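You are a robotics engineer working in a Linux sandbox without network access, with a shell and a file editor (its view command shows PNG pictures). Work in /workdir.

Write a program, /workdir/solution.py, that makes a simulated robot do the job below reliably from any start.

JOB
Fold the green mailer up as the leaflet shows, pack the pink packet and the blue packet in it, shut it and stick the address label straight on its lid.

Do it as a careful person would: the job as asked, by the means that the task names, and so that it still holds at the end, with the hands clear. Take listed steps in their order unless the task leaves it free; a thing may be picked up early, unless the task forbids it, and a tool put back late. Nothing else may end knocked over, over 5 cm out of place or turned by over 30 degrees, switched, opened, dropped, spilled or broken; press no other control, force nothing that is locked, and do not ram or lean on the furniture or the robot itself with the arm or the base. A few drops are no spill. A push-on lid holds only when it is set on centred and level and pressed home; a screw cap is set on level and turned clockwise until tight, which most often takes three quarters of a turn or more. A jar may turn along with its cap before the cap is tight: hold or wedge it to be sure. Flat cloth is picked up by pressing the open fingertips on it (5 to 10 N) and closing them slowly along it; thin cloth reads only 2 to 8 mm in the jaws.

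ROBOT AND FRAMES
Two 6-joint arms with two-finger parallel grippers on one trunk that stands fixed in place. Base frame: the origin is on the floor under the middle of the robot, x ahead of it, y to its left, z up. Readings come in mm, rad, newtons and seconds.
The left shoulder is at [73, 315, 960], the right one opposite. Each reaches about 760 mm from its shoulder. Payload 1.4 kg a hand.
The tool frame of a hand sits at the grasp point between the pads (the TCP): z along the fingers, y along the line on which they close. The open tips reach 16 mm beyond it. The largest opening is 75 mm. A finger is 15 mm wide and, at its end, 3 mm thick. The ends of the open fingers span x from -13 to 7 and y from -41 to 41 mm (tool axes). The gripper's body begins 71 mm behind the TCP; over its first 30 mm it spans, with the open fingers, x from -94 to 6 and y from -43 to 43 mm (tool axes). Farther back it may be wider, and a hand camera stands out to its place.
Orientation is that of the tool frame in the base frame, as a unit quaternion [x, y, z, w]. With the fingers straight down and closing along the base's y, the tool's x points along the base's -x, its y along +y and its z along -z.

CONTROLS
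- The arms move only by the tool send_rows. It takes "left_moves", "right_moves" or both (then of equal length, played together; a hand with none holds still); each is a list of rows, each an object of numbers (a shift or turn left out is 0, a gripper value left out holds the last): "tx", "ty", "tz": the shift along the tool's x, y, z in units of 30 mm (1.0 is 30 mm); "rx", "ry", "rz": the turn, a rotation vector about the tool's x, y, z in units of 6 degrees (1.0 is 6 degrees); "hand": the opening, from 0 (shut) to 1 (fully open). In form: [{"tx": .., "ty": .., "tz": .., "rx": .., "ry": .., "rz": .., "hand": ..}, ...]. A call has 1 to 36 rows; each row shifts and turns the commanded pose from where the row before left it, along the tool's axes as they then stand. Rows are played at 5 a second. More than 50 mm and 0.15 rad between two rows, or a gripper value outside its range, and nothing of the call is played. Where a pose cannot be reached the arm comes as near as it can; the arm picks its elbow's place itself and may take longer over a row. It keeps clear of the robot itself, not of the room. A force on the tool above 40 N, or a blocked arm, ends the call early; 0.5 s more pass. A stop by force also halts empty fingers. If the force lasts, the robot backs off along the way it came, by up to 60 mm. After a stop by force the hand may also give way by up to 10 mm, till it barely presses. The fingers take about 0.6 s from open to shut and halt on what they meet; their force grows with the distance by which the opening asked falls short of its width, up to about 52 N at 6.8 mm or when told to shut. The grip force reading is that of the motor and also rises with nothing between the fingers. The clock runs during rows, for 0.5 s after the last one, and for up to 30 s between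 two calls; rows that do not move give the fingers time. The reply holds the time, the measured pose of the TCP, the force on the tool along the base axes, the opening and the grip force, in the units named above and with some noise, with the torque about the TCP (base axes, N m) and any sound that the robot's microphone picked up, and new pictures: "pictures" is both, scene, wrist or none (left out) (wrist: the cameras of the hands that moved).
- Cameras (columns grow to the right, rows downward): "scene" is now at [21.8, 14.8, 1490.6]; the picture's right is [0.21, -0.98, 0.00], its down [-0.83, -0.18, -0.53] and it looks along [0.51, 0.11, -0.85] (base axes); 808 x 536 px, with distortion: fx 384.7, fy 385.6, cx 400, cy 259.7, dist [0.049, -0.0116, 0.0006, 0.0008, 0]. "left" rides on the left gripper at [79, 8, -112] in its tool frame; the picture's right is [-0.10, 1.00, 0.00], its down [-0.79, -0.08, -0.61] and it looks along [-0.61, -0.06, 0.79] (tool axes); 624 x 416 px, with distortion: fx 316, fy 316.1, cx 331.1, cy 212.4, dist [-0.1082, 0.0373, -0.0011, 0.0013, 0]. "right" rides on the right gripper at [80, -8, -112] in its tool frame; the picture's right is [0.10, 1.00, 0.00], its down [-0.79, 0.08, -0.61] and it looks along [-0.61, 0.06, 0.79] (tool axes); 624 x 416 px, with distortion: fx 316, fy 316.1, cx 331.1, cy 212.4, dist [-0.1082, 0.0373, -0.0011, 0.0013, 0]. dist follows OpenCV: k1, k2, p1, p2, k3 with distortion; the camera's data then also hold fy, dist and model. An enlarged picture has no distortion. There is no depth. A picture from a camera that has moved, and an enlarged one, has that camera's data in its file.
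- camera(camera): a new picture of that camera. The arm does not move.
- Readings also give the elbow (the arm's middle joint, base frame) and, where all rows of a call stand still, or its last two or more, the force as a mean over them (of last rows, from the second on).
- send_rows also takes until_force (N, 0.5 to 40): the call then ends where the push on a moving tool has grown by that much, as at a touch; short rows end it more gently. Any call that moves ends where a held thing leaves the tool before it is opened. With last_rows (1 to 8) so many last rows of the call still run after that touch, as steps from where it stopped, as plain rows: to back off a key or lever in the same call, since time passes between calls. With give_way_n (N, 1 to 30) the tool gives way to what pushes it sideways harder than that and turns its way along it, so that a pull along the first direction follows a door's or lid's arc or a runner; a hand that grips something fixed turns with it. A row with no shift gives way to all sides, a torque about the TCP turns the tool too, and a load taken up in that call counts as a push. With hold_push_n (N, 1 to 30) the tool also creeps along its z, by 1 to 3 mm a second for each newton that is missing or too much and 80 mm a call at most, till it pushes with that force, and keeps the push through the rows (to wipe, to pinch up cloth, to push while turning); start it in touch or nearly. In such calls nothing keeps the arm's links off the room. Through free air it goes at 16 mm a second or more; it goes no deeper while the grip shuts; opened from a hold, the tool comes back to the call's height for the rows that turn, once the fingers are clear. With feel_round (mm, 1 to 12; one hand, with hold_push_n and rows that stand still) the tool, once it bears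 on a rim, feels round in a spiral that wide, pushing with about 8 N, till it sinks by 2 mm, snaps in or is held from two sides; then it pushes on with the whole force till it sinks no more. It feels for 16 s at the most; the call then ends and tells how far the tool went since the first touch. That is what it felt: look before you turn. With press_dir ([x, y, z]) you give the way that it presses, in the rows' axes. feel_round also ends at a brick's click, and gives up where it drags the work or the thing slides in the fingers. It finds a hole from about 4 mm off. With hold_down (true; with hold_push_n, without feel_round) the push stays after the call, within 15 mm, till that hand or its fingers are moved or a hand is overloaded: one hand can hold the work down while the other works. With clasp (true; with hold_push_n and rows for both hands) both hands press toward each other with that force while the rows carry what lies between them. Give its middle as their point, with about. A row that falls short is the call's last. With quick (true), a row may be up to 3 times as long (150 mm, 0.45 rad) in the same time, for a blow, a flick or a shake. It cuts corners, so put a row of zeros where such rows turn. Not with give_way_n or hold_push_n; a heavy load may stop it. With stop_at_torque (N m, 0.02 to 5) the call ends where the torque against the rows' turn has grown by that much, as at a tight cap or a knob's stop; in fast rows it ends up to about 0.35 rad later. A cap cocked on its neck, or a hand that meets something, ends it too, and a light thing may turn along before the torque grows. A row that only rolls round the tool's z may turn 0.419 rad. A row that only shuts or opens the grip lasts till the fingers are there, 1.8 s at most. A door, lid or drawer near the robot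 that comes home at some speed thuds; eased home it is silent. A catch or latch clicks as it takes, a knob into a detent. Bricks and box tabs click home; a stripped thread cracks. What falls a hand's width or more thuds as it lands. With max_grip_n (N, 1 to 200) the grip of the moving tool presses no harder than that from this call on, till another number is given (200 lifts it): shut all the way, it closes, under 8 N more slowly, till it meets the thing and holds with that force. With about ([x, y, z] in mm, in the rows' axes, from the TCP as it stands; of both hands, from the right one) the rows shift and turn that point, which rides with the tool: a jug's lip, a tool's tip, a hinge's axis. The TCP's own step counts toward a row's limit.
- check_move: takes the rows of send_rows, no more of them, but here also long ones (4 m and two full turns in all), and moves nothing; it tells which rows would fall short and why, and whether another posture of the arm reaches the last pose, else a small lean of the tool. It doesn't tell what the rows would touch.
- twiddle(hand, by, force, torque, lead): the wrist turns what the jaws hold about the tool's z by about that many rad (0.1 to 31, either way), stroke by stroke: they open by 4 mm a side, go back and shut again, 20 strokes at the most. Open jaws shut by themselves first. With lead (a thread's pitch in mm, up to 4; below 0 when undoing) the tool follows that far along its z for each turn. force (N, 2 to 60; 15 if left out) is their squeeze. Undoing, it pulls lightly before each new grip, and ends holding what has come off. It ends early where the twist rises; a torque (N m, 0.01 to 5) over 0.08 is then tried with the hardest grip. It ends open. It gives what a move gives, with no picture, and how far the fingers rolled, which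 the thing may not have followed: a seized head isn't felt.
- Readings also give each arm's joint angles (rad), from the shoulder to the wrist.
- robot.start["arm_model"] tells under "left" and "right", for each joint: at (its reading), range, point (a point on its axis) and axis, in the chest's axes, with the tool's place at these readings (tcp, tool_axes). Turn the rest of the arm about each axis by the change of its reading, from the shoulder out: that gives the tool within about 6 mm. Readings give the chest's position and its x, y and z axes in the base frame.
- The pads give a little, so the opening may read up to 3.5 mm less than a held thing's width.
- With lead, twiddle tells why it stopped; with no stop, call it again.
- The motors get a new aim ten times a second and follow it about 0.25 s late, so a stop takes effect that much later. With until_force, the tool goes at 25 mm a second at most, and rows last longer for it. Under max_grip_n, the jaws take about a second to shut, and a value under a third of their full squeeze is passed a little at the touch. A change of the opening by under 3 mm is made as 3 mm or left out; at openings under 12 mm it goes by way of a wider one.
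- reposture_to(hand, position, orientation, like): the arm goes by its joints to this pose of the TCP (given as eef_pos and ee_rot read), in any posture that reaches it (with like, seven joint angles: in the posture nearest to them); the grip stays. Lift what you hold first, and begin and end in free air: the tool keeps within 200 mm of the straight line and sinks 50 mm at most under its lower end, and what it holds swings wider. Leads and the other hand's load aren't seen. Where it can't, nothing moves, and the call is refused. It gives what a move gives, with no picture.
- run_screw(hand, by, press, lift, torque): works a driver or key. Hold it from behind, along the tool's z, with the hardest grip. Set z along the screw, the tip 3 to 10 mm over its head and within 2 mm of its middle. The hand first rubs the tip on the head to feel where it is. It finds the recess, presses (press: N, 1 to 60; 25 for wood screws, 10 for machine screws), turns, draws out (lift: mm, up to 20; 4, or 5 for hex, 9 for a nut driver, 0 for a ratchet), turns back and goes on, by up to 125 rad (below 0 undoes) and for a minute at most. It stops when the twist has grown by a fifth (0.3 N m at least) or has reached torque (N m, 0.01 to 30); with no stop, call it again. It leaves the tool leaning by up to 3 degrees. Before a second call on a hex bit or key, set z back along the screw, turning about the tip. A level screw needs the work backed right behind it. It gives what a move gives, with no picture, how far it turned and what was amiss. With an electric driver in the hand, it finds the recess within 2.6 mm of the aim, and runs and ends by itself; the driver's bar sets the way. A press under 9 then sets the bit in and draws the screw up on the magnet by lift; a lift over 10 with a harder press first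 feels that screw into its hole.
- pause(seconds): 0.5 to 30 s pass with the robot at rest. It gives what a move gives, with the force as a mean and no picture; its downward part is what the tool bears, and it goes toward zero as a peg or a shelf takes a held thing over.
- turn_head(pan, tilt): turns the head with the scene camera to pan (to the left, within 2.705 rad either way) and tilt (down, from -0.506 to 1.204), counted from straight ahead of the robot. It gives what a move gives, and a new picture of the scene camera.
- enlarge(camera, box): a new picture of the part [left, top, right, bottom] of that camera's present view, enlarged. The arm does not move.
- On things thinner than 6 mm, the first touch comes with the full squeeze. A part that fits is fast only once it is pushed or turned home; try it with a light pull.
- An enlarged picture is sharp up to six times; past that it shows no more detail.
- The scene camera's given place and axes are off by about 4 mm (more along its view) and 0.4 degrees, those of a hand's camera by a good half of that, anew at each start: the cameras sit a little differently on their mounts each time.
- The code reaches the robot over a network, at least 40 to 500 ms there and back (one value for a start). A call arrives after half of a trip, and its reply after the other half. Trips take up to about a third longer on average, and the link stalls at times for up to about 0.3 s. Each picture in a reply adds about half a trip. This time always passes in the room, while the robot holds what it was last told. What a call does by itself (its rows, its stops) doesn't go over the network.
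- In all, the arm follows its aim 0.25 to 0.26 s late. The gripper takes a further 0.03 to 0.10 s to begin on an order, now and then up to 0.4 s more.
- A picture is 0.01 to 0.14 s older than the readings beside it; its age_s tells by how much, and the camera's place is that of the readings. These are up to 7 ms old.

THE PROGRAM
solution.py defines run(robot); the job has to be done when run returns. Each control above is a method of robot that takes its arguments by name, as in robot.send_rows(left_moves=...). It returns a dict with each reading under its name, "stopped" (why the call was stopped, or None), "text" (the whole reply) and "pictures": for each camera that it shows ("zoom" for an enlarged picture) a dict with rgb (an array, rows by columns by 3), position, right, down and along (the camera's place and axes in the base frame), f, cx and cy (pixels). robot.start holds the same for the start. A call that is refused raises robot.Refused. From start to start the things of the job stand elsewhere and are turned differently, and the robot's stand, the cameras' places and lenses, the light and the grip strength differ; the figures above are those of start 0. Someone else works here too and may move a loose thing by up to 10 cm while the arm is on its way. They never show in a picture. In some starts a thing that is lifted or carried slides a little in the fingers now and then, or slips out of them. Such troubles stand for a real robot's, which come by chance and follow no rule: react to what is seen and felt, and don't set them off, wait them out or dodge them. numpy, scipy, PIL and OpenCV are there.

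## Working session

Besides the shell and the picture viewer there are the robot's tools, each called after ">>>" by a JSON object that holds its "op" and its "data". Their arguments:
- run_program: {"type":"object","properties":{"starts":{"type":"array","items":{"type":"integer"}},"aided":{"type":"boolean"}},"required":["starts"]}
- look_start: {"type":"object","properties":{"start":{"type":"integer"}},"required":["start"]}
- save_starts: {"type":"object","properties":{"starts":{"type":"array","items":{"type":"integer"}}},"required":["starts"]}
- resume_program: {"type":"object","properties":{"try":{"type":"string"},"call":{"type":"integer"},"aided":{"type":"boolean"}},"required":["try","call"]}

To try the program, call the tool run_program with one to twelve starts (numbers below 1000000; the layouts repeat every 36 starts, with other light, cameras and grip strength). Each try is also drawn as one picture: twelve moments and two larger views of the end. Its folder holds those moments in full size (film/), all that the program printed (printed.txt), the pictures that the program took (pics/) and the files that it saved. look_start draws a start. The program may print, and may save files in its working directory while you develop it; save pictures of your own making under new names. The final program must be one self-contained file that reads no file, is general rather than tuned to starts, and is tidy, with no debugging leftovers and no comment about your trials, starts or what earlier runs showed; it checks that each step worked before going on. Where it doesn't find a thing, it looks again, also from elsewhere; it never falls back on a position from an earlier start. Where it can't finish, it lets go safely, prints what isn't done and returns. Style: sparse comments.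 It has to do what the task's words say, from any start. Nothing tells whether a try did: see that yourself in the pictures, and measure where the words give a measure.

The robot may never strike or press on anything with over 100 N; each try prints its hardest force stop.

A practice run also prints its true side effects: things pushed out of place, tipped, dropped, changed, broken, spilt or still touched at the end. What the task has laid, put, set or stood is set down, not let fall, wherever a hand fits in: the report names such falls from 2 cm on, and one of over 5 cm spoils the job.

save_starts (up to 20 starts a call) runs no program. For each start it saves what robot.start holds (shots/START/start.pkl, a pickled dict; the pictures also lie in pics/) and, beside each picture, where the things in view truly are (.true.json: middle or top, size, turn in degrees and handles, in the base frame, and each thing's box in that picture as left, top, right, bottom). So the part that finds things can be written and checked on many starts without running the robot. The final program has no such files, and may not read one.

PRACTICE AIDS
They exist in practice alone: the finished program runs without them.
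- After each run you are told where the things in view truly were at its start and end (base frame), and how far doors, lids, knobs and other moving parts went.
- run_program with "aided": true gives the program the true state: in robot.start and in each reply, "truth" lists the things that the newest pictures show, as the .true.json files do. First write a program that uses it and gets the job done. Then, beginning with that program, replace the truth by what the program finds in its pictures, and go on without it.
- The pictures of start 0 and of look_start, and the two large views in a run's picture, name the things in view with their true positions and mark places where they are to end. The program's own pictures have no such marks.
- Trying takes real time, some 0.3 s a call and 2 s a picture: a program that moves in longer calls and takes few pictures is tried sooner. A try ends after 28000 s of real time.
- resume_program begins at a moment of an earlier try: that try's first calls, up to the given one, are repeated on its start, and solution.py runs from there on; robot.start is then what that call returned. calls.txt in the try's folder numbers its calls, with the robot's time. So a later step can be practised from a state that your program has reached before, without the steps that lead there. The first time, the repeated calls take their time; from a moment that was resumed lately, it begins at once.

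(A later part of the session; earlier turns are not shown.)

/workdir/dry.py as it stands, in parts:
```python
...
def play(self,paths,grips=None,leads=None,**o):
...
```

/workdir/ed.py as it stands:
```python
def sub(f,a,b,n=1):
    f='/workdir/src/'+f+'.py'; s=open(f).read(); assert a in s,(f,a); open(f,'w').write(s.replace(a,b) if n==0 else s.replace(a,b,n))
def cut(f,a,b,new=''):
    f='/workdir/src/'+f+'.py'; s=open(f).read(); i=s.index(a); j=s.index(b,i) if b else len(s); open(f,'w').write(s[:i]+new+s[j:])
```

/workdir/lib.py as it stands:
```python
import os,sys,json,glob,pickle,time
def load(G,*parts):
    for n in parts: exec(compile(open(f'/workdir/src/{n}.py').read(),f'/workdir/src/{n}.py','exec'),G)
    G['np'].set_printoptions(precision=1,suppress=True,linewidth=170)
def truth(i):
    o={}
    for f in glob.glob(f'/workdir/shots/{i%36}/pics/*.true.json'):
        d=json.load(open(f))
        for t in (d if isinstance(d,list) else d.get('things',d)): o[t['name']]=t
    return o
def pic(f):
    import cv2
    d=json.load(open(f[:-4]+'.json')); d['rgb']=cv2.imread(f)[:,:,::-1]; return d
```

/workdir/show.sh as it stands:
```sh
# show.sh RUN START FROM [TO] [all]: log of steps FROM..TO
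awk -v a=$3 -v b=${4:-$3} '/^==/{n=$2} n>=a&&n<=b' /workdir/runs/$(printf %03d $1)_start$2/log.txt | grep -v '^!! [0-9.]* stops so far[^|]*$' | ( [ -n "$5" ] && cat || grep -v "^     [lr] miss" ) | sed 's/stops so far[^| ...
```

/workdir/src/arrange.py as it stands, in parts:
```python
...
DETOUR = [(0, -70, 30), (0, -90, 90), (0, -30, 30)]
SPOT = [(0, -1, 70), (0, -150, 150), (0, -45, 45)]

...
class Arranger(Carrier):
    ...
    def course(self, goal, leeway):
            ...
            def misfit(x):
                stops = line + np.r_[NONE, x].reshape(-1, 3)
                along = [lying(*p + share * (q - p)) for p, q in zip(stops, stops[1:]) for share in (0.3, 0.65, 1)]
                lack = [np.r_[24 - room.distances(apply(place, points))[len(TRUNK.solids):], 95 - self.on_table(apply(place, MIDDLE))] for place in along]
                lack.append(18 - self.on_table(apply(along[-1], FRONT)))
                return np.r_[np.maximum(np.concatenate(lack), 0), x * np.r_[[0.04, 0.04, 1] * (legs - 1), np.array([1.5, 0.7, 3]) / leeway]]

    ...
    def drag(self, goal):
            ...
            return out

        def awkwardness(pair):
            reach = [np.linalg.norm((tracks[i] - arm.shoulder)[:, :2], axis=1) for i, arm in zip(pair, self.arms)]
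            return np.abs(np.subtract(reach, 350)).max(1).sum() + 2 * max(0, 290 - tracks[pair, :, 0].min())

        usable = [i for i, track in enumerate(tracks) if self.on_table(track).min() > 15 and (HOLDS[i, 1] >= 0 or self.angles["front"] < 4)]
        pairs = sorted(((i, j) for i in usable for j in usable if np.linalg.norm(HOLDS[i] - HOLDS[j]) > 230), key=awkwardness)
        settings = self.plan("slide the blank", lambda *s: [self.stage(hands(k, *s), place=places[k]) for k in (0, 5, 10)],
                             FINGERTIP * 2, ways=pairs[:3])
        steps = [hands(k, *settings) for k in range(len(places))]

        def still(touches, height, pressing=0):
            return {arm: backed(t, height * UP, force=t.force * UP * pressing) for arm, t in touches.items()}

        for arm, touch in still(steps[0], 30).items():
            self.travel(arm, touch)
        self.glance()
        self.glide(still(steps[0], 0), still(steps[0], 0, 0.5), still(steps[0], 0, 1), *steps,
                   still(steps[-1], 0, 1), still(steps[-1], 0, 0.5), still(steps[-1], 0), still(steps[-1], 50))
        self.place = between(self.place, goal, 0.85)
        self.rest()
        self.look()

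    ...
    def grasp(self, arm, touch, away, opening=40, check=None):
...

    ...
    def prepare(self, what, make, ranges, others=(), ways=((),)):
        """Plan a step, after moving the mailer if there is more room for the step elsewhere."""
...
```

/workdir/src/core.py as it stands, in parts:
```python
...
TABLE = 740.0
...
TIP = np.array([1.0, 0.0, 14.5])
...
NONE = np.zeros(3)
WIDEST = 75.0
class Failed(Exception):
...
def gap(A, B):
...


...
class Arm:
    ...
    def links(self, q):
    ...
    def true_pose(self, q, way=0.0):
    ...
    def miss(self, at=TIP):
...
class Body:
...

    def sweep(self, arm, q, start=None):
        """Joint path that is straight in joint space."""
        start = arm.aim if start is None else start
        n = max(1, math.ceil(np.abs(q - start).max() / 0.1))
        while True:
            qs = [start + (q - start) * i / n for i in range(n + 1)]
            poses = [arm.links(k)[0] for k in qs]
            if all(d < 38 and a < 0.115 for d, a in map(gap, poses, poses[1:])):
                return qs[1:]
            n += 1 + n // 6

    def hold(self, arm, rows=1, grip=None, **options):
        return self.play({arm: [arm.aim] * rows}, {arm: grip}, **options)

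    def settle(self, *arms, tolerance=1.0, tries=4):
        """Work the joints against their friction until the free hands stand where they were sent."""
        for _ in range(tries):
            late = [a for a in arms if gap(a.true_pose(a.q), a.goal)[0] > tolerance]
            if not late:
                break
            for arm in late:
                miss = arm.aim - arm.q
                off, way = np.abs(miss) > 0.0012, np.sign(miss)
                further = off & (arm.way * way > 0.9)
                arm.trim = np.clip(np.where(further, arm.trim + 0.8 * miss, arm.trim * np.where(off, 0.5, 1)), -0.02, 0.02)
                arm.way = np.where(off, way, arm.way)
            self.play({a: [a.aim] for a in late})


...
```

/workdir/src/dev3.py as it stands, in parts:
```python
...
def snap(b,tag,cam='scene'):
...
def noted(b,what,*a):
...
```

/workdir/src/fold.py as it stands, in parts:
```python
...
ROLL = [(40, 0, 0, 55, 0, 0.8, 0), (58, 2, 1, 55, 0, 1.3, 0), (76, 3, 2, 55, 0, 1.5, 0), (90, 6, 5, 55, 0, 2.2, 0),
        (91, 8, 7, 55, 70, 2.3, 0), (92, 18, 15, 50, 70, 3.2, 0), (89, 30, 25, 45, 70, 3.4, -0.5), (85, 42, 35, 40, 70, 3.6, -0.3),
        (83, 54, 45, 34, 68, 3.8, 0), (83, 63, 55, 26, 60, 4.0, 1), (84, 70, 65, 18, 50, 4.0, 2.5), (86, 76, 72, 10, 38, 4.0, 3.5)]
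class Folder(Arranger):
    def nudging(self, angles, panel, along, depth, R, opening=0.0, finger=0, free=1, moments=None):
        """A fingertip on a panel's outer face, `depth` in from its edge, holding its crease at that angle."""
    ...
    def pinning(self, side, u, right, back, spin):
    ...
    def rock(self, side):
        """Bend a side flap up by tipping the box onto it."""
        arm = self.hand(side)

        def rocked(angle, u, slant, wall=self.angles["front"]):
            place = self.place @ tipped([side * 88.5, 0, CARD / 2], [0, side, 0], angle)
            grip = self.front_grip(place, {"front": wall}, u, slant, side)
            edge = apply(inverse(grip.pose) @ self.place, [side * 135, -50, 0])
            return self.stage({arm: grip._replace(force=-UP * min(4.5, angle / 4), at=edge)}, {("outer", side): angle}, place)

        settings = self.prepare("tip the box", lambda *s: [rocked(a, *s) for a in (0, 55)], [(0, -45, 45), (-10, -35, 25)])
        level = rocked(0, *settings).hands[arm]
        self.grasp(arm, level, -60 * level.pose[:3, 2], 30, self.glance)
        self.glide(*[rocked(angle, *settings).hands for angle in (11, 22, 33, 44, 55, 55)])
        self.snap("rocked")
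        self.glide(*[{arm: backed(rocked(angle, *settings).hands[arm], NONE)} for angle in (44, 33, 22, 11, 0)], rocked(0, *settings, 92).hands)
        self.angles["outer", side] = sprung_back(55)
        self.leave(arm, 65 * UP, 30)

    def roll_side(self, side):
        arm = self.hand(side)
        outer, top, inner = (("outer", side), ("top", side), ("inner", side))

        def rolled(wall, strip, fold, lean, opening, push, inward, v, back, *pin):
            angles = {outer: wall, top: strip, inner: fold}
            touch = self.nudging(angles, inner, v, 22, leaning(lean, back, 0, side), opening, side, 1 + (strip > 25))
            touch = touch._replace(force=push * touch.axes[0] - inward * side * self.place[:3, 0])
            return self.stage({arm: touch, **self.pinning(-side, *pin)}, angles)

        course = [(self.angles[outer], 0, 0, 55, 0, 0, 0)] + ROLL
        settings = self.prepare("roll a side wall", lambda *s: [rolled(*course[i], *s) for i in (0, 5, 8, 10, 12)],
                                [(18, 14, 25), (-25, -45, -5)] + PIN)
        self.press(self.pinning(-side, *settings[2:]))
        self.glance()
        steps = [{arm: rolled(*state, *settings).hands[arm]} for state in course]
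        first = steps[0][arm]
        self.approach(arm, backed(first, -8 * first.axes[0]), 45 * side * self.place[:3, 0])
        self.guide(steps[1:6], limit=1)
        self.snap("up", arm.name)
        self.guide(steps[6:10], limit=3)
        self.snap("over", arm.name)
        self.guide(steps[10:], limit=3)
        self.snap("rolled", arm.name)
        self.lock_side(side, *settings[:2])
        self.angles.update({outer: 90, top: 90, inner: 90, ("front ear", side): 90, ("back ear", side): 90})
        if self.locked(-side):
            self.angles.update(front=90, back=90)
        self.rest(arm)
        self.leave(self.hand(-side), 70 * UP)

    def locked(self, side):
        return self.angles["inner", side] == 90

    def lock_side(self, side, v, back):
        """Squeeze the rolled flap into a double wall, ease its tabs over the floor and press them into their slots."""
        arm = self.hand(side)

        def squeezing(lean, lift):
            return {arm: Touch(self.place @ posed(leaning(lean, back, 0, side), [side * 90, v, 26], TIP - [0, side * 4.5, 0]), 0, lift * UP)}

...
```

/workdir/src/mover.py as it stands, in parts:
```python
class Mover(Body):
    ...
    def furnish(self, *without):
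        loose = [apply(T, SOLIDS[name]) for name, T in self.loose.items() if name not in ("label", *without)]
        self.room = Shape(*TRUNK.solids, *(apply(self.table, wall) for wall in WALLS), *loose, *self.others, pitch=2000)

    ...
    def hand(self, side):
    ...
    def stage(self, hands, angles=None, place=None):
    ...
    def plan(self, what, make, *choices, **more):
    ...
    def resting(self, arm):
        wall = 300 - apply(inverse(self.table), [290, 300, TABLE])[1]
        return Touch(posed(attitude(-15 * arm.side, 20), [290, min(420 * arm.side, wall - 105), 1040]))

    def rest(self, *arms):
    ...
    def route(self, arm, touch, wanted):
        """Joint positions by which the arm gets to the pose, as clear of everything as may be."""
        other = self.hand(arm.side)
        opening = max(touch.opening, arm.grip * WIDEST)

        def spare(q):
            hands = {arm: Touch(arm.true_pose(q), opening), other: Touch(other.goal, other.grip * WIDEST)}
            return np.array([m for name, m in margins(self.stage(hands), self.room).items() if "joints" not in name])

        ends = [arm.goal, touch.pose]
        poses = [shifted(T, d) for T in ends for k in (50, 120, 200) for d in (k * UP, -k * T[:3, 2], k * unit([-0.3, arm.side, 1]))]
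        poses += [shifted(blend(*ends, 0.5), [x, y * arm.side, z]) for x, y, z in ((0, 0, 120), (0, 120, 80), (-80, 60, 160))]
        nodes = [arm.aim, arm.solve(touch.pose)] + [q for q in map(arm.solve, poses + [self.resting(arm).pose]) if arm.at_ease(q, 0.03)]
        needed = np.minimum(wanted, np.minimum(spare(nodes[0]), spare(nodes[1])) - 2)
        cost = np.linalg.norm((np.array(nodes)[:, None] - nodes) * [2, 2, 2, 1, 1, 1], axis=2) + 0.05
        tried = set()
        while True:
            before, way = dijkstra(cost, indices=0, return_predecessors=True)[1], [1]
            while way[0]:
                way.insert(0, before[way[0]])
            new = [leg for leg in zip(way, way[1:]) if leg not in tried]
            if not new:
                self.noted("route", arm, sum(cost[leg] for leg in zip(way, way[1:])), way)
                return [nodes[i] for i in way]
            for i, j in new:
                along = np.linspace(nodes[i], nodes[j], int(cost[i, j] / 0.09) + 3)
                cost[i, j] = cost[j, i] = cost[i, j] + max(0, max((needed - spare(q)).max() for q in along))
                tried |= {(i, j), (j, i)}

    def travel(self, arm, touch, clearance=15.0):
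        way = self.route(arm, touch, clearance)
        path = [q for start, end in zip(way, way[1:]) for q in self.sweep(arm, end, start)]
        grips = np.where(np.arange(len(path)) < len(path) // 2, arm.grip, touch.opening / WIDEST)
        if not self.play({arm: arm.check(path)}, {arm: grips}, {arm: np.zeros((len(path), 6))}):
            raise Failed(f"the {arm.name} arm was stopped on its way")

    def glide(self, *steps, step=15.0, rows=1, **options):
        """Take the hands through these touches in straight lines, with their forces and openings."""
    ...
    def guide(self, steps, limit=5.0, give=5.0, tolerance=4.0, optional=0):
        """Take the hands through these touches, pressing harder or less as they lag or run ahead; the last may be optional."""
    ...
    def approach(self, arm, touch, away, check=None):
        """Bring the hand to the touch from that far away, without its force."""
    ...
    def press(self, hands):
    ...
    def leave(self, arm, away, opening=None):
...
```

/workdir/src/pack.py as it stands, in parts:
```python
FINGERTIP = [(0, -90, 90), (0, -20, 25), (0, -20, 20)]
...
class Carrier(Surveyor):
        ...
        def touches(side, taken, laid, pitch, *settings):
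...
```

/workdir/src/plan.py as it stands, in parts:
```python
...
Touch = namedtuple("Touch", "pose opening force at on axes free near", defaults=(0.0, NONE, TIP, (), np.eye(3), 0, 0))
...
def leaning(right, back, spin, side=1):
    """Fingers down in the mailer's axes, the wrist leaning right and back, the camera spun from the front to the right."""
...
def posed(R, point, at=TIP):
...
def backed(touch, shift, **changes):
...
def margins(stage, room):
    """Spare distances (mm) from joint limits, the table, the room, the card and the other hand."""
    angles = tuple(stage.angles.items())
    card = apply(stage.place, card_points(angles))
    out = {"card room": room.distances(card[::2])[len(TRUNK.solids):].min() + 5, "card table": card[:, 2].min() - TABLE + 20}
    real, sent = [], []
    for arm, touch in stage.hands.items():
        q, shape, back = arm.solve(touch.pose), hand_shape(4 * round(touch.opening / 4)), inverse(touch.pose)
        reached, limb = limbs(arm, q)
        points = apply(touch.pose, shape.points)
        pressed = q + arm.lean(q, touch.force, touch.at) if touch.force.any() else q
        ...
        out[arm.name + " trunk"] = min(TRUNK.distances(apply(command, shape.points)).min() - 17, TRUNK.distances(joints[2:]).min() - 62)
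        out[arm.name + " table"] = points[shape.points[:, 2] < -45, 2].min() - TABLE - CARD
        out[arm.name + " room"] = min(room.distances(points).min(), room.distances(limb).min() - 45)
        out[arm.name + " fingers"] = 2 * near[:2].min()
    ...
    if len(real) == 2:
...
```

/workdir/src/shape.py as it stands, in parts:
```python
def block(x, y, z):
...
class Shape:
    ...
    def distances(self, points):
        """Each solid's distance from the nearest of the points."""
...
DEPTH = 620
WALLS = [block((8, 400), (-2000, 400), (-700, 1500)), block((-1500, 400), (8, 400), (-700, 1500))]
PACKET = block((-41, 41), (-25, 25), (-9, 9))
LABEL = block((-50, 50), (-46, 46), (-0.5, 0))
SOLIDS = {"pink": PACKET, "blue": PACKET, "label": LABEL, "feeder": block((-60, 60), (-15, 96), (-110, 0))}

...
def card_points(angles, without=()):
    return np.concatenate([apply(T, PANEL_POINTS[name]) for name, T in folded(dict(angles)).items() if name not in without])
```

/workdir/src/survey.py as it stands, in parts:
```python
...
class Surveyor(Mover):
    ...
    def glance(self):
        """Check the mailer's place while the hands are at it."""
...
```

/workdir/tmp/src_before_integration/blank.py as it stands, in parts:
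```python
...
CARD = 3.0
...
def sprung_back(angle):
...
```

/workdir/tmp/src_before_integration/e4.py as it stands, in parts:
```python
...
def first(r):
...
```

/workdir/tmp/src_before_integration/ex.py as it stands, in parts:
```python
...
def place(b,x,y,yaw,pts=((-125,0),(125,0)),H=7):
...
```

```bash
cd /workdir && cat src/lid.py src/label.py
```

```text
class Closer(Folder):
    """Packs and shuts the box."""

    def __init__(self, robot):
        super().__init__(robot)
        self.packed = set()

    def pack(self, colour):
        def course(lean, v, u):
            slot = self.place @ frame(turn([0, -side, 0], lean) @ turn(UP, 90), [side * u, v, CARD + 8 + 25 * sin(lean)])
            over = shifted(slot, 76 * slot[:3, 2])
            beside = self.place @ frame(turn(UP, 90), [math.copysign(205, apply(inverse(self.place), start[:3, 3])[0]), 0, 35])
            return [over, slot] if self.in_box(start) else [beside, shifted(blend(beside, over, 0.35), 40 * UP), over, slot]

        self.rest()
        self.look()
        start, side = self.find(colour), 1 if colour == PACKETS[0] else -1
        self.carry(colour, course, [(8, 0, 16), (6, 1, 10), (33, 31, 36)], self.prepare)
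        self.look()
        if not self.in_box(self.loose[colour]):
            raise Failed(f"the {colour} packet is not in the mailer")
        self.packed.add(colour)
        del self.loose[colour]
        self.furnish()

    def present(self, what, side, make, ranges):
        """Plan a step along with the place of the box, and bring the box there with the hand that is to hold it."""
        def holder(*grip):
            return {self.hand(side): self.front_grip(self.place, {}, *grip, side)._replace(force=-6 * UP)}

        def stages(*settings):
            first, self.place = self.stage(holder(*settings[3:5])), self.spot(*settings[:3])
            later, self.place = make(holder(*settings[3:5]), *settings[5:]), first.place
            return [first, *later]

        settings = self.plan(what, stages, [*SPOT[:2], (15 * side, -45, 45), (10, -20, 40), (30, 0, 45), *ranges])
        self.slide(self.spot(*settings[:3]), side, *settings[3:5])
        self.glide(holder(*settings[3:5]), rows=3)
        self.glance()
        return settings[5:]

    def crease(self, flap, side):
        """Take a flap of the lid by its faces and twist it about its crease."""
        arm = self.hand(side)

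        def twisted(angle, u, v, slant, ahead):
            angles = {**self.angles, flap: angle}
            pose = panel_pose(flap, angles) @ gripping(side * u, v, 90 + side * (90 + slant), -side)
            return Touch(self.place @ tipped(pose[:3, 3], crease_line(flap, angles)[1], max(0, ahead - angle)) @ pose, on=(flap,))

        def stages(holder, *grip):
            states = [(start, 60, 45), (start, 60, 0), (102, 0, 0), (56, 24, 0), (56, 24, 45)]
            touches = [twisted(angle, *grip) for angle, _, _ in states]
            return [self.stage({arm: backed(t, -away * t.pose[:3, 2], opening=opening), **holder}, {flap: angle})
                    for t, (angle, opening, away) in zip(touches, states)]

        start = self.angles[flap]
        spot = [(30, 0, 48), (268, 260, 276), (60, 5, 90)] if flap == "tuck" else [(103, 97, 108), (190, 170, 200), (30, -10, 70)]
        grip = self.present("crease a flap of the lid", -side, stages, spot + [(0, 0, 35)])
        flat = twisted(start, *grip)
        self.grasp(arm, flat, -45 * flat.pose[:3, 2], 60)
        self.glide(*[{arm: twisted(angle, *grip)} for angle in np.linspace(start, 102, 11)])
        self.snap("twisted")
        self.robot.pause(seconds=3)
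        self.glide(*[{arm: twisted(angle, *grip)} for angle in (87, 71, 56)])
        self.angles[flap] = 55
        self.leave(arm, -45 * arm.goal[:3, 2], 24)
        self.rest(arm)
        self.leave(self.hand(-side), 65 * UP, 24)

    def clamping(self, side, lid, u, v, slant, opening=0.0, place=None):
        """The hand on the lid and a wing that is folded onto it, one finger lying against the lid."""
        angles, place = {**self.angles, "lid": lid, ("wing", side): 172}, self.place if place is None else place
        grip = shifted(gripping(side * u, v, 90 + side * (90 + slant), -side), max(2, opening / 2 - 4) * UP)
        return self.stage({self.hand(side): Touch(place @ panel_pose("lid", angles) @ grip, opening, on=("lid", ("wing", side)))}, angles, place)

    def unclamping(self, side, lid, grip, place=None):
        stage = self.clamping(side, lid, *grip, 60, place)
        return [stage._replace(hands={arm: backed(t, k * side * stage.place[:3, 0]) for arm, t in stage.hands.items()}) for k in (0, 55)]

    def flatten_wing(self, side):
        """Fold a creased wing right onto the lid, so that it will stay past the square. The left hand also bends the lid forward."""
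        arm, other, lid = self.hand(side), self.hand(-side), self.angles["lid"]

        def pushing(away, force, *grip):
            outward = side * self.place[:3, 0]
            return {arm: backed(self.clamping(side, lid, *grip).hands[arm], away * outward, opening=64, force=-force * outward)}

        def stages(holder, *grip):
            pushes = [self.clamping(side, lid, *grip)._replace(hands={**pushing(away, 0, *grip), **holder}) for away in (68, 0)]
            return [*pushes, self.clamping(side, lid if side > 0 else 45, *grip)]

        grip = self.present("flatten a wing", -side, stages, [(44, 38, 48), (190, 176, 200), (0, -30, 30)])
        self.travel(arm, pushing(68, 0, *grip)[arm])
        self.glide(*[pushing(*state, *grip) for state in ((54, 0), (27, 3.5), (0, 2.5))], step=7)
        self.snap("pushed")
        self.hold(arm, 1, 0)
        self.glide(self.clamping(side, lid, *grip).hands, rows=2)
        if not 4 < arm.opening < 12:
            raise Failed("a wing did not fold")
        self.angles["wing", side] = 100
        self.leave(other, 65 * UP, 24)
        self.rest(other)
        if side < 0:
            self.swing_lid(grip)
        self.glide(*[stage.hands for stage in self.unclamping(side, self.angles["lid"], grip)], rows=8)

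    def swing_lid(self, grip):
        left, angles = self.left, np.linspace(self.angles["lid"], 45, 12)
        self.glide(*[{left: self.clamping(-1, angle, *grip).hands[left]._replace(force=-2.5 * UP)} for angle in angles])
        self.snap("swung")
        self.robot.pause(seconds=4)
        spot = self.plan("let the lid go", lambda *s: self.unclamping(-1, 16, grip, self.spot(*s)), [*SPOT[:2], (28, 0, 45)])
        self.glide(*[self.clamping(-1, angle, *grip).hands for angle in (36, 26, 16)])
        self.place, self.angles["lid"] = self.spot(*spot), 16
        self.glide(self.clamping(-1, 16, *grip).hands, rows=8)

    def shut_lid(self):
        """With the left hand as a stop behind the box, one right finger bends the tuck in and the other lowers the lid."""
        left, right = self.arms
        lid, rest = self.angles["lid"], self.angles["tuck"]

        def tucking(angle, tuck, depth, closing, u, lean, back, *stop):
            angles, R = {"lid": angle, "tuck": tuck}, turn([-1, 0, 0], back) @ leaning(lean, 0, 90)
            lower = self.nudging(angles, "tuck", u, depth, R, 0, 1)
            upper = self.nudging(angles, "lid", u, 28, R, 0, -1, moments={"lid": closing})
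            span = (lower.pose[:3, 3] - upper.pose[:3, 3]) @ upper.axes[0] / max(0.1, lower.pose[:3, 1] @ upper.axes[0])
            touch = self.nudging(angles, "tuck", u, depth, R, min(span + 8 * (not closing), 72), 1, 2)
            touch = touch._replace(force=touch.force + upper.force, on=("lid", "tuck"))
            held, behind = self.nudging(angles, "back", u, 20, leaning(*stop, -1)), self.place[:3, 1]
            return self.stage({right: touch, left: held._replace(force=-max(0, touch.force @ behind - 0.5) * behind)}, angles)

        def shutting(angle, push, u, lean, back, *stop):
            angles = {"lid": angle, "tuck": np.interp(angle, [67, 90], [103, 90])}
            touch = self.nudging(angles, "lid", u, 26, turn([-1, 0, 0], back) @ leaning(lean, 0, 90), 56, -1, 2)
            return self.stage({right: touch._replace(force=-push * UP)}, angles)

        def away(arm):
            return 15 * (self.place[:3, 1] + UP) if arm is left else 30 * UP

        def stages(*settings):
            first, *later = (tucking(*course[i], *settings) for i in (0, 4, 8, -1))
            return [first._replace(hands={arm: backed(t, away(arm)) for arm, t in first.hands.items()}), *later, shutting(90, 12, *settings)]

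        course = [(*state, 11, 0) for state in [*np.linspace((lid, rest), (40, rest + 14), 4), (43, 82), (45, 91), (46, 100)]]
        course += [(48, 108, 16, 0), (53, 111, 20, 150), (58, 111, 23, 250), (63, 111, 25, 280), (68, 109, 26, 300)]
        settings = self.prepare("shut the lid", stages, [(18, 14, 30), (20, 0, 45), (-26, -40, -15), (55, 20, 75), (25, 0, 50), (80, -90, 130)])
        steps = [tucking(*state, *settings).hands for state in course]
        self.approach(left, backed(steps[0][left], NONE), away(left))
        self.approach(right, backed(steps[0][right], 8 * UP), away(right))
        self.guide([{right: hands[right]} for hands in steps[:3]], limit=3)
        for part in (steps[3:5], steps[5:7], steps[7:9], steps[9:10], steps[10:11], steps[11:]):
            self.guide(part, limit=4)
            self.snap("tuck", "right")
        self.glide({left: backed(steps[-1][left], 3 * self.place[:3, 1]), **shutting(68, 2, *settings).hands}, rows=4)
        self.snap("free", "right")
        self.guide([shutting(angle, 4, *settings).hands for angle in (74, 80, 85, 89)], limit=6)
        self.snap("down", "right")
        self.glide(shutting(90, 14, *settings).hands, rows=4)
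        self.snap("pressed", "right")
        self.robot.pause(seconds=10)
        self.angles.update({"lid": 90.5, "tuck": 90.5, ("wing", 1): 91, ("wing", -1): 91})
        self.leave(right, 70 * UP)
        self.leave(left, away(left))
LABEL_SPOT = np.array([18.0, 1.5, 64.0])


def label_grip(label, dip, slant, camera, droop=0.0):
    """Fingers on the label's near corner, bending it up by `dip`; the rest of it slopes by `droop`."""
    near = tipped([0, 46, 0], [-1, 0, 0], droop) @ tipped([0, -15, 0], [-1, 0, 0], dip - droop)
    return Touch(label @ near @ shifted(gripping(-33 * camera, -32, 90 - camera * slant, camera), -CARD / 2 * UP))


class Labeller(Closer):
    label_taken = label_laid = label_rubbed = False

    def rubbing(self, u, v, *lean):
        return Touch(self.place @ posed(leaning(*lean, -1), LABEL_SPOT + [u, v, 2]), force=-7 * UP, near=25)

    def stick_label(self):
        left, right = self.arms
        label = self.find("label")

        def stages(camera, slant, take, lay, *pin):
            taken, held = label_grip(label, take, slant, camera), {left: self.rubbing(0, 5, *pin)}
            laid = label_grip(self.place @ frame(None, LABEL_SPOT), lay, slant, camera)._replace(on=("lid", "tuck", "front"))
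            return [*(self.stage({right: backed(taken, d, opening=18 + take)}) for d in (NONE, -25 * label[:3, 1], 60 * UP)),
                    *(self.stage({right: backed(laid, d, opening=12), **held}) for d in (NONE, -35 * self.place[:3, 1])),
                    self.stage({right: backed(laid, 60 * UP)})]

        camera, slant, take, lay, *pin = self.prepare("stick the label on", stages, [(30, -30, 55), (8, 6, 50), (24, 23, 50)] + PIN[1:],
                                                      ways=[(-1,), (1,)])
        grip = partial(label_grip, slant=slant, camera=camera)
        taken, spot = grip(label, take), self.place @ frame(None, LABEL_SPOT)
        self.approach(right, backed(taken, NONE, opening=14 + take), -25 * label[:3, 1])
        self.label_at(label)
        self.snap("around", "right")
        self.glide({right: taken}, rows=6, max_grip_n=200)
        self.snap("pinched", "right")
        rolled = carried(taken, label @ tipped([-camera * 17, 0, 0], [0, camera, 0], 16) @ inverse(label))
        self.glide({right: rolled}, rows=4)
        self.glide({right: backed(rolled, 55 * UP + 10 * camera * label[:3, 0])}, step=6)
        self.snap("peeled", "right")
        if right.miss()[2] > 7:
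            self.glide({right: taken})
            raise Failed("the label does not come off the feeder")
        self.glide({right: grip(shifted(label, 70 * UP), take, droop=take)})
        self.travel(right, grip(shifted(spot, 70 * UP), lay, droop=lay))
        if self.label_at(label) is not None:
            raise Failed("the label stayed on the feeder")
        self.label_taken = True
        self.glide({right: grip(shifted(spot, 45 * UP), lay, droop=lay)})
        self.settle(right)
        self.snap("over")
        self.glide({right: grip(shifted(spot, 15 * UP), lay, droop=lay)}, step=4)
        self.glide(*[{right: grip(spot, lay, droop=droop)} for droop in np.linspace(lay, 1, 7)], step=3)
        self.settle(right)
        self.snap("laid")
        self.press({left: self.rubbing(0, 5, *pin)})
        self.label_laid = True
        self.leave(right, -35 * self.place[:3, 1] + 15 * UP, 12)
        self.rest(right)
        self.leave(left, 30 * UP)

    def label_at(self, guess):
        view, clues = self.view_round(guess[None, :3, 3], 100), label_clues(self.wood)[:1]
        pose, score = match(view, clues, guess, np.arange(-20, 20, 0.5), 24, 1.5)
        self.noted("find", "label at", view, pose, score)
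        return pose if score > 0.5 else None

    def rub_label(self):
        spot = self.place @ frame(None, LABEL_SPOT)
        label = self.label_at(spot)
        if label is None:
            raise Failed("the label is not on the lid")
        off = inverse(spot) @ label
        dabs = apply(off, [(u, v, 0) for u in (-33, 0, 33) for v in (-31, 0, 31)])[:, :2]
        lean = self.prepare("rub the label down", lambda *s: [self.stage({self.left: self.rubbing(*dab, *s)}) for dab in dabs[::2]], PIN[1:])
        touches = [self.rubbing(*dab, *lean) for dab in dabs]
        self.travel(self.left, backed(touches[0], 30 * UP))
        self.glide(*[{self.left: t} for dab in touches for t in (backed(dab, 10 * UP), backed(dab, NONE), dab, dab, backed(dab, 10 * UP))], rows=2)
        self.label_rubbed = True
        if abs(heading(off)) > 5:
            print(f"The label is {abs(heading(off)):.0f} degrees askew.")
```

```bash
cd /workdir && python3 - <<'E'
from ed import *
cut('fold','''    def roll_side(self, side):''',None,'''    def roll_side(self, side):
        """Raise a side flap and roll it over the ears; one that is curled already is first stood up by the outer finger."""
        arm = self.hand(side)
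        outer, top, inner = (("outer", side), ("top", side), ("inner", side))
        curled = self.angles[top] + self.angles[inner] > 55

        def rolled(wall, strip, fold, lean, opening, push, inward, v, back, *pin):
            angles, R = {outer: wall, top: strip, inner: fold}, leaning(lean, back, 0, side)
            if push is None:
                touch = self.nudging(angles, outer, v, 25, R, opening, -side)
            else:
                touch = self.nudging(angles, inner, v, 22, R, opening, side, 1 + (strip > 25))
                touch = touch._replace(force=push * touch.axes[0] - inward * side * self.place[:3, 0])
            return self.stage({arm: touch._replace(on=(outer, top, inner)), **self.pinning(-side, *pin)}, angles)

        def stages(*settings):
            first, *later = (rolled(*course[i], *settings) for i in (0, len(course) // 3, -5, -3, -1))
            holder, (v, back) = self.pinning(-side, *settings[2:]), settings[:2]
            locking = [self.squeezing(side, v, back, 22, 4), backed(self.seating(side, 0), 12 * UP, force=-28 * UP)]
            return [self.stage({arm: touch, **holder}) for touch in (backed(first.hands[arm], away - 8 * first.hands[arm].axes[0]), *locking)] + later

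        start, away = [self.angles[part] for part in (outer, top, inner)], 32 * side * self.place[:3, 0]
        if curled:
            course = [(wall, *start[1:], 55, 72, None, 0) for wall in np.linspace(min(start[0], 70), 88, 5)] + ROLL[8:]
        else:
            course = [(*start, 55, 0, 0, 0)] + [(state[0], *np.maximum(state[1:3], start[1:]), *state[3:]) for state in ROLL if state[0] > min(start[0] + 5, 80)]
        settings = self.prepare("roll a side wall", stages, [(19, 12, 25), (-25, -45, -5)] + PIN)
        self.press(self.pinning(-side, *settings[2:]))
        self.glance()
        steps = [{arm: rolled(*state, *settings).hands[arm]} for state in course]
        self.approach(arm, backed(steps[0][arm], -8 * steps[0][arm].axes[0]), away)
        upright = 5 if curled else -7
        self.guide(steps[1:upright], limit=1)
        self.snap("up", arm.name)
        self.guide(steps[upright:-3], limit=3)
        self.snap("over", arm.name)
        self.guide(steps[-3:], limit=3)
        self.snap("rolled", arm.name)
        self.lock_side(side, *settings[:2])
        self.angles.update({outer: 90, top: 90, inner: 90, ("front ear", side): 90, ("back ear", side): 90})
        if self.locked(-side):
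            self.angles.update(front=90, back=90)
        self.rest(arm)
        self.leave(self.hand(-side), 70 * UP)

    def locked(self, side):
        return self.angles["inner", side] == 90

    def squeezing(self, side, v, back, lean, lift):
        pose = self.place @ posed(leaning(lean, back, 0, side), [side * 90, v, 26], TIP - [0, side * 4.5, 0])
        return Touch(pose, 0, lift * UP, on=side_wall(side))

    def seating(self, side, push, opening=0):
        return Touch(self.place @ posed(leaning(0, -49, 0, side), [side * 85.5, -44, 67], PALM), opening, -push * UP, PALM, side_wall(side))

    def lock_side(self, side, v, back):
        """Squeeze the rolled flap into a double wall, ease its tabs over the floor, and press them home with the palm."""
        arm, level = self.hand(side), self.squeezing(side, v, back, 0, -1)
        self.clicks = 0
        self.glide({arm: level}, rows=6)
        for lean in (16, 22, 28):
            self.glide({arm: self.squeezing(side, v, back, lean, 4)}, {arm: level}, rows=5)
            if arm.opening < 11:
                break
        self.snap("squeezed", arm.name)
        if not 6 < arm.opening < 12:
            raise Failed("a side wall does not close")
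        self.hold(arm, 3, 0, max_grip_n=9)
        self.glide({arm: self.seating(side, 10)}, rows=8)
        for push in (18, 23, 27, 30):
            self.glide({arm: self.seating(side, push)}, rows=3)
            self.noted("seat", push, arm.miss(PALM), arm.force)
            if self.clicks > 1:
                break
        self.snap("clicked", arm.name)
        self.glide({arm: self.seating(side, 22, 14)}, {arm: self.seating(side, 22, 20)}, {arm: self.seating(side, 0, 20)}, rows=3)
        self.glide({arm: backed(self.seating(side, 0, 20), 75 * UP)}, max_grip_n=200)
        if not self.clicks:
            raise Failed("the tabs of a side wall did not click")
''')
sub('fold','''PIN = [''','''def side_wall(side):
    return ("base", *((part, side) for part in ("outer", "top", "inner", "front ear", "back ear")))


PIN = [''')
sub('core','''UP = np''','''PALM = np.array([6.0, 0.0, -71.0])
UP = np''')
sub('core','''            self.play({a: [a.aim] for a in late})''','''            if not self.play({a: [a.aim] for a in late}):
                raise Failed("a hand is blocked")''')
cut('fold','''        settings = self.prepare("tip the box"''','''        self.leave(arm, 65 * UP, 30)''','''        most, *grip = self.prepare("tip the box", lambda most, *grip: [rocked(a, *grip) for a in (0, most / 2, most)],
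                                   [(64, 50, 66), (0, -45, 45), (-10, -35, 25)])
        level, angles = rocked(0, *grip).hands[arm], np.linspace(0, most, 7)
        self.grasp(arm, level, -60 * level.pose[:3, 2], 30, self.glance)
        self.glide(*[rocked(angle, *grip).hands for angle in angles[1:]])
        self.snap("rocked")
        self.robot.pause(seconds=4)
        self.glide(*[{arm: backed(rocked(angle, *grip).hands[arm], NONE)} for angle in angles[-2::-1]], rocked(0, *grip, 92).hands)
        self.angles["outer", side] = sprung_back(most)
''')
sub('shape','''WALLS = [block((8, 400), (-2000, 400), (-700, 1500)), block((-1500, 400), (8, 400), (-700, 1500))]''','''WALLS = [block((3, 400), (-2000, 400), (-700, 1500)), block((-1500, 400), (3, 400), (-700, 1500))]''')
sub('shape','''block((-60, 60), (-15, 96), (-110, 0))''','''block((-64, 64), (-22, 100), (-110, 0))''')
sub('plan','''.min() + 5, "card table"''','''.min() + 8, "card table"''')
sub('plan','''- TABLE - CARD
''','''- TABLE - 8
''')
sub('plan','''room.distances(limb).min() - 45)''','''room.distances(limb).min() - 55)''')
sub('arrange','''np.r_[24 - room''','''np.r_[20 - room''')
sub('mover','''if name not in ("label", *without)]''','''if name not in without]''')
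sub('mover','wall - 105','wall - 125')
cut('mover','''        def spare(q):''','''        ends = [arm.goal''','''        def spare(q):
            hands = {arm: Touch(arm.true_pose(q), opening), other: Touch(other.goal, other.grip * WIDEST)}
            found = margins(self.stage(hands), self.room)
            return np.array([found["hands"]] + [found[f"{arm.name} {name}"] for name in ("trunk", "table", "room", "fingers", "card")])

        def lack(q):
            T = arm.true_pose(q)
            needed = np.min([least - 2 + 0.2 * gap(T, end)[0] for least, end in zip(given, ends)], axis=0)
            return np.maximum(np.minimum(needed, wanted) - spare(q), 0) @ [1, 0.5, 1, 2, 0.5, 1]

''')
sub('mover','''        needed = np.minimum(wanted, np.minimum(spare(nodes[0]), spare(nodes[1])) - 2)
''','''        given = [spare(q) for q in nodes[:2]]
''')
sub('mover','''cost[i, j] + max(0, max((needed - spare(q)).max() for q in along))''','''cost[i, j] + (max(map(lack, along)) / 5) ** 2''')
cut('mover','''    def travel(self''','''        grips = np.where''','''    def travel(self, arm, touch, clearance=24.0):
        way = self.route(arm, touch, clearance)
        path = [q for start, end in zip(way, way[1:]) for q in self.sweep(arm, start, end)]
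''')
cut('core','''    def sweep(self''','''    def hold(self''','''    def sweep(self, arm, start, end):
        """A path that is straight in joint space, and slow at both ends."""
        distance, angle = gap(arm.links(start)[0], arm.links(end)[0])
        n = math.ceil(max(np.abs(end - start).max() / 0.1, distance / 32, angle / 0.1, 1))
        speeds = np.r_[0.35, 0.7, np.ones(n - 1), 0.6, 0.3, 0.1]
        return list(start + np.outer(np.cumsum(speeds) / speeds.sum(), end - start))

''')
sub('arrange','''        settings = self.plan("slide the blank", lambda *s: [self.stage(hands(k, *s), place=places[k]) for k in (0, 5, 10)],
                             FINGERTIP * 2, ways=pairs[:3])
        steps = [hands(k, *settings) for k in range(len(places))]

        def still(touches, height, pressing=0):
            return {arm: backed(t, height * UP, force=t.force * UP * pressing) for arm, t in touches.items()}

''','''        settings = self.plan("slide the blank", stages, FINGERTIP * 2, ways=pairs[:3])
        steps = [hands(k, *settings) for k in range(len(places))]
''')
sub('arrange','''        def awkwardness(pair):''','''        def still(touches, height, pressing=0):
            return {arm: backed(t, height * UP, force=t.force * UP * pressing) for arm, t in touches.items()}

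        def stages(*settings):
            return [self.stage(hands(k, *settings), place=places[k]) for k in (0, 5, 10)] + [
                self.stage(still(hands(k, *settings), 0, 1), place=places[k]) for k in (0, 10)]

        def awkwardness(pair):''')
sub('arrange','(0, -150, 150)','(0, -190, 190)')
E
grep -n "sweep" src/{core,mover,survey,pack,arrange,fold,lid,label}.py; cat src/sight.py | sed -n '/^def contour/,/^def locate/p'
```

```text
src/core.py:308:    def sweep(self, arm, start, end):
src/mover.py:88:        path = [q for start, end in zip(way, way[1:]) for q in self.sweep(arm, start, end)]
def contour(eye, place, angles):
    """Where the eye sees the green of the card end: the points, their normals and their panels' numbers."""
    poses, rows = {name: place @ T for name, T in folded(angles).items()}, []
    for number, (name, T) in enumerate(poses.items()):
        points, out, cut = RIMS[name]
        points, out = apply(T, points + CARD * UP * (apply(inverse(T), eye)[2] > 0)), out @ T[:3, :3].T
        rays = unit(points - eye)
        across = np.cross(rays, np.cross(T[:3, 2], out))
        normals = unit(across)
        facing = (normals * out).sum(1) * (np.linalg.norm(across, axis=1) > 0.5)
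        brown = cut & ((rays * out).sum(1) < -0.7)
        rows.append(np.c_[points, normals * np.sign(facing)[:, None], brown, np.full(len(cut), number)][np.abs(facing) > 0.06])
    rows = np.concatenate(rows)
    behind = first_hit(eye, rows[:, :3] + 3.5 * rows[:, 3:6], poses)
    rows = rows[np.isinf(behind) | ((rows[:, 6] > 0) & (behind > 1.01))]
    return rows[:, :3], rows[:, 3:6], rows[:, 7].astype(int)


def match(view, clues, pose, yaws, reach, pitch):
    """The pose near this one, turned by one of the yaws, in which each clue's solids cover the most of its evidence; and the mean of that."""
    corners = apply(pose, np.concatenate([solid for _, solids in clues for solid in solids]))
    middle, radius = pose[:3, 3], np.linalg.norm(corners - pose[:3, 3], axis=1).max() + np.ptp(corners[:, 2])
    wide, close = (Chart(middle - r, middle + r, pitch, middle[2]) for r in (radius + reach, radius))
    colours = view.sample(wide.points)
    seen = [cv2.GaussianBlur(np.float32(evidence(colours)) * np.isfinite(colours[..., 0]), (0, 0), 1.5) for evidence, _ in clues]
    found = []
    for yaw in yaws:
        turned = tipped(middle, UP, yaw) @ pose
        masks = np.float32([close.shadow([apply(turned, solid) for solid in solids], view.eye) for _, solids in clues])
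        _, score, _, cell = cv2.minMaxLoc(sum(cv2.matchTemplate(*pair, cv2.TM_CCORR) for pair in zip(seen, masks)))
        found.append((score, shifted(turned, [*(pitch * np.array(cell) - reach), 0]), score / masks.sum()))
    return max(found, key=lambda f: f[0])[1:]


def locate(view, place, angles, yaws, reach):
```

```bash
cd /workdir && cat src/sight.py | sed -n '/^def locate/,/^def wood_colour/p' | head -90; grep -n "def label_clues" -A16 src/sight.py; grep -n "def edges" -A22 src/sight.py; W=200 sh show.sh 80 6 20 22;  W=200 sh show.sh 80 8 23 24
```

```text
def locate(view, place, angles, yaws, reach):
    return match(view, [(lambda rgb: 2 * (tint(rgb, "green") > 0) - 1, card_solids(np.eye(4), angles))], place, yaws, reach, 4)[0]


# `agreed` and `missed` count the visible points of the contour that do and do not lie on an edge in the picture;
# `stray` is the green area (cm2) that the fit leaves unexplained.
Fit = namedtuple("Fit", "place angles information agreed missed stray")


def fit_card(view, place, angles, pivot=None):
    """Fit the place and the angles of the loose creases; with a pivot the card may also leave the table."""
    loose = [name for name, angle in angles.items() if angle % 90]
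    hangs = np.array([[hangs_from(name, crease) for crease in loose] for name in PANELS])
    lying = 1e-5 if pivot is None else 1
    prior = np.r_[30, 30, 30 * lying, 0.2 * lying, 0.2 * lying, 0.2, [0.08] * len(loose)] ** -2.0
    middle, angles, total = place[:3, 3] if pivot is None else pivot, dict(angles), np.zeros(len(prior))
    for reach in (30, 24, 18, 13, 9, 7, 7) + (() if pivot is None else (5, 4, 4)):
        points, normals, panels = contour(view.eye, place, angles)
        offsets, pixel = view.edges(points, normals, reach)
        hinges = [(np.cross(place[:3, :3] @ axis, points - apply(place, point)) * normals).sum(1)
                  for point, axis in (crease_line(name, angles) for name in loose)]
        slopes = np.c_[normals, np.cross(points - middle, normals), np.reshape(hinges, (-1, len(points))).T * hangs[panels]]
        found, step = np.isfinite(offsets), np.zeros(len(prior))
        slopes, wanted = slopes[found] / pixel[found, None], offsets[found] / pixel[found]
        for _ in range(5):
            weighted = slopes.T / (1 + ((wanted - slopes @ step) * 4 / reach) ** 2)
            information = weighted @ slopes + np.diag(prior)
            step = np.linalg.solve(information, weighted @ wanted - prior * total)
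        total += step
        place = nudge(step, middle) @ place
        angles.update({name: angles[name] + math.degrees(change) for name, change in zip(loose, step[6:])})
    seen, close = np.isfinite(view.sample(points[None])[0, :, 0]), np.abs(offsets) < 0.62 * reach * pixel
    stray = (view.green & ~view.covered(card_solids(place, angles))).sum() * pixel.mean() ** 2 / 100
    return Fit(place, angles, information, (seen & close).sum(), (seen & ~close).sum(), stray)


def reshaped(mask, how, cells):
    return cv2.morphologyEx(np.uint8(mask), how, cv2.getStructuringElement(cv2.MORPH_ELLIPSE, (cells, cells))) > 0


def packet_clues(colour):
    return [(lambda rgb: 3 * (tint(rgb, colour) > 0), [PACKET])]


def grey(rgb, wood):
    """The brightness of what has no colour, relative to the table's."""
    red, green, blue = np.moveaxis(rgb / wood, -1, 0)
    return np.where((blue > 1.35 * red) & (blue > 1.2 * green) & (green > red), red, np.nan)


def label_clues(wood):
    margin = [block(x, y, [0]) for x, y in (((-58, 58), (46, 92)), ((-58, -50), (-12, 46)), ((50, 58), (-12, 46)))]
    return [(lambda rgb: 2 * reshaped(grey(rgb, wood) > 0.9, cv2.MORPH_CLOSE, 5) - 1, [LABEL]),
            (lambda rgb: 3 * (grey(rgb, wood) < 0.8) - 1, margin)]


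def wood_colour(view):
200:def label_clues(wood):
201-    margin = [block(x, y, [0]) for x, y in (((-58, 58), (46, 92)), ((-58, -50), (-12, 46)), ((50, 58), (-12, 46)))]
202-    return [(lambda rgb: 2 * reshaped(grey(rgb, wood) > 0.9, cv2.MORPH_CLOSE, 5) - 1, [LABEL]),
203-            (lambda rgb: 3 * (grey(rgb, wood) < 0.8) - 1, margin)]
204-
205-
206-def wood_colour(view):
207-    colours = view.sample(Chart((300, -350), (600, 350), 8).points)
208-    warmth = colours[..., 0] / (colours[..., 2] + 5)
209-    return np.median(colours[warmth > 0.9 * np.nanpercentile(warmth, 90)], axis=0)
210-
211-
212-def wooden(rgb, wood):
213-    shade = rgb / wood
214-    level = shade.mean(-1, keepdims=True)
215-    return ((np.abs(shade - level) < 0.09 * level) & (level > 0.4)).all(-1)
216-
71:    def edges(self, points, normals, reach):
72-        """How far along each normal the green ends, sought within `reach` pixels, and a pixel's size there."""
73-        pixel = (points - self.eye) @ self.pose[:3, 2] / self.focus[0]
74-        steps = np.arange(-reach, reach + 1.0)
75-        green = tint(self.sample(points[:, None] + (normals * pixel[:, None])[:, None] * steps[:, None]), "green")
76-        inner, outer = green[:, :-1], green[:, 1:]
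77-        found = np.where((inner > 0) & (outer <= 0), steps[:-1] + inner / np.maximum(inner - outer, 1e-6), np.inf)
78-        return found[np.arange(len(found)), np.abs(found).argmin(1)] * pixel, pixel
79-
80-
81-def panel_rim(name):
82-    """Points round a panel, the way out at each, and whether the edge is a cut one."""
83-    outline = np.array(PANELS[name][3], np.float32)
84-    sense = np.sign(cv2.contourArea(outline, True))
85-    rim = [(*point, *unit([q[1] - p[1], p[0] - q[0]]) * sense)
86-           for p, q in zip(outline, np.roll(outline, -1, 0)) for point in strung(p, q, 4.5)[1:-1]]
87-    points, out = np.hsplit(np.array(rim), 2)
88-    cut = [all(cv2.pointPolygonTest(np.float32(panel[3]), tuple(p), False) < 0 for panel in PANELS.values()) for p in points + out]
89-    return np.c_[points, np.zeros(len(rim))], np.c_[out, np.zeros(len(rim))], np.array(cut)
90-
91-
92-RIMS = {name: panel_rim(name) for name in PANELS}
93-BOUNDS = {name: ConvexHull(panel[3]).equations for name, panel in PANELS.items()}
== 20 shut the lid | call 626 t 1263.2 real 1909 cpu 83
  plan shut the lid [19, 21, -26, 51, 23, 113] {}
* s127 tuck [403, -60, 741] -81 Li=94 Lw=103 Rw=102 lid=49 tuck=78 open [0.0, 56.1]
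* s128 tuck [407, -59, 741] -81 Li=94 Lw=103 Rw=102 lid=53 tuck=95 open [0.0, 56.4]
* s129 tuck [407, -58, 741] -80 Lw=103 Rw=102 lid=56 tuck=108 open [0.0, 41.7]
* s130 tuck [406, -58, 741] -80 Lw=103 Rw=102 lid=60 tuck=110 open [0.0, 40.2]
* s131 tuck [407, -58, 741] -80 Lw=103 Rw=102 lid=64 tuck=110 open [0.0, 40.2]
* s132 tuck [407, -58, 741] -80 Lw=103 Rw=102 lid=70 tuck=105 open [0.0, 43.5]
* s133 free [401, -61, 741] -81 Lw=103 Rw=102 lid=69 tuck=104 open [0.0, 56.7]
* s134 down [396, -64, 741] -83 Lw=106 Rw=102 lid=82 tuck=96 open [0.0, 57.0]
* s135 pressed [396, -64, 741] -83 Lw=108 Rw=102 lid=83 tuck=96 open [0.0, 57.0]
  look s136 249 43 [389, -65, 740] -83 true [393, -66, 741] -83 Rw=102(91) lid=92(108)
== 21 stick the label on | call 698 t 1360.0 real 2060 cpu 85
  find s137 label [537, -274, 815] -57 1.21 true [540, -277, 815] -57
  elsewhere stick the label on -5.0 -5.0 [21. -3. 31.]
  plan stick the label on [-1, 21, 22, 50, 51, 7, 79] {'card table': (-5, 0)}
FAILED there is no room to stick the label on
* s138 failed [393, -66, 741] -83 Rw=102 open [0.0, 0.0]
  look s139 249 43 [389, -65, 740] -83 true [393, -66, 741] -83 Rw=102(91) lid=92(109)
== 22 stick the label on | call 701 t 1360.0 real 2076 cpu 94
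  find s140 label [537, -274, 815] -57 1.21 true [540, -277, 815] -57
  elsewhere stick the label on -7.0 -7.0 [21. -5. 31.]
  plan stick the label on [-1, 21, 22, 50, 51, 7, 79] {'card table': (-7, 0)}
FAILED there is no room to stick the label on
* s141 failed [393, -66, 741] -83 Rw=102 open [0.0, 0.0]
  look s142 229 63 [389, -65, 740] -83 true [393, -66, 741] -83 Rw=102(91) lid=92(110)
== 23 shut the lid | call 708 t 1332.3 real 2066 cpu 81
  plan shut the lid [19, 20, -26, 60, 13, 97] {}
* s136 tuck [397, -140, 741] -84 Lt=87 Lw=103 Rw=102 lid=43 tuck=82 open [0.0, 56.2]
* s137 tuck [404, -139, 741] -82 Rw=102 lid=44 tuck=96 open [0.0, 56.2]
* s138 tuck [401, -139, 741] -81 Lw=103 Rw=102 lid=50 tuck=111 open [0.0, 40.8]
* s139 tuck [399, -140, 741] -81 Lw=103 Rw=102 lid=59 tuck=107 open [0.0, 41.0]
* s140 tuck [398, -140, 741] -81 Lw=103 Rw=102 lid=64 tuck=106 open [0.0, 41.0]
* s141 tuck [398, -141, 741] -81 Rw=102 lid=69 tuck=107 open [0.0, 42.0]
* s142 free [390, -145, 741] -83 Rw=102 lid=69 tuck=104 open [0.0, 55.8]
* s143 down [386, -147, 741] -84 Lw=112 Rw=102 lid=84 tuck=95 open [0.0, 56.2]
* s144 pressed [386, -147, 741] -84 Lw=116 Rw=102 lid=85 tuck=94 open [0.0, 56.2]
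  look s145 263 35 [377, -148, 740] -85 true [382, -148, 741] -84 Lt=87 Lw=134(91) Rw=102(91)
== 24 stick the label on | call 801 t 1446.4 real 2245 cpu 83
  find s146 label [586, -328, 815] -93 1.20 true [591, -331, 815] -93
  plan stick the label on [-1, 21, 13, 50, 38, 5, 75] {}
  find s147 label at [586, -330, 815] -93 0.85 true [591, -331, 815] -93
* s148 around [382, -148, 741] -84 Lw=134 Rw=102 open [0.0, 27.0]
* s149 pinched [382, -148, 741] -84 Lw=134 Rw=102 open [0.0, 0.0]
* s150 peeled [382, -148, 741] -84 Rw=102 open [0.0, 0.0]
FAILED the label does not come off the feeder
* s151 failed [382, -148, 741] -84 Rw=102 open [0.0, 0.0]
  look s152 262 35 [377, -148, 740] -85 true [382, -148, 741] -84 Rw=102(91) lid=92(98)
```

```bash
cd /workdir && (NEAR=3 python3 dry.py 81:2:11 roll 2>&1 | tail -20) ; NEAR=3 MORE=2 python3 dry.py 80:2:10 2>&1 | tail
```

```text
== lock the right side [356, -47, 740] -99 0 s cpu 1
  elsewhere roll a side wall -43.0 -2.0 [  3. 113.   4.]
  plan move the box [1, 3, 4, 0, 0, 0] {}
  plan roll a side wall [19, -25, 20, 36, 0, 91] {'right card': (-2, 2)}
  seat 18 [-1.  1. -0.] [-0.  1. -1.]
  seat 23 [-1.  1. -0.] [-0.  1. -1.]
  seat 27 [-1.  1. -0.] [-0.  1. -1.]
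  seat 30 [-1.  1. -0.] [-0.  1. -1.]
== bend the left side up [397, 113, 740] -86 80 s cpu 11
  plan tip the box [57, 5, -6] {}
== lock the left side [402, 21, 740] -80 101 s cpu 4
  elsewhere roll a side wall -17.0 8.0 [ 33. -43.  18.]
  plan move the box [1, 0, 0, 0, 0, 0] {}
  plan roll a side wall [19, -25, 20, 35, 0, 90] {}
  seat 18 [-1. -1. -0.] [ 1. -1.  0.]
  seat 23 [-1. -1. -0.] [ 1. -1.  0.]
  seat 27 [-1. -1. -0.] [ 1. -1.  0.]
  seat 30 [-1. -1. -0.] [ 1. -1.  0.]
== pack the pink packet [434, -43, 740] -72 183 s cpu 9
```

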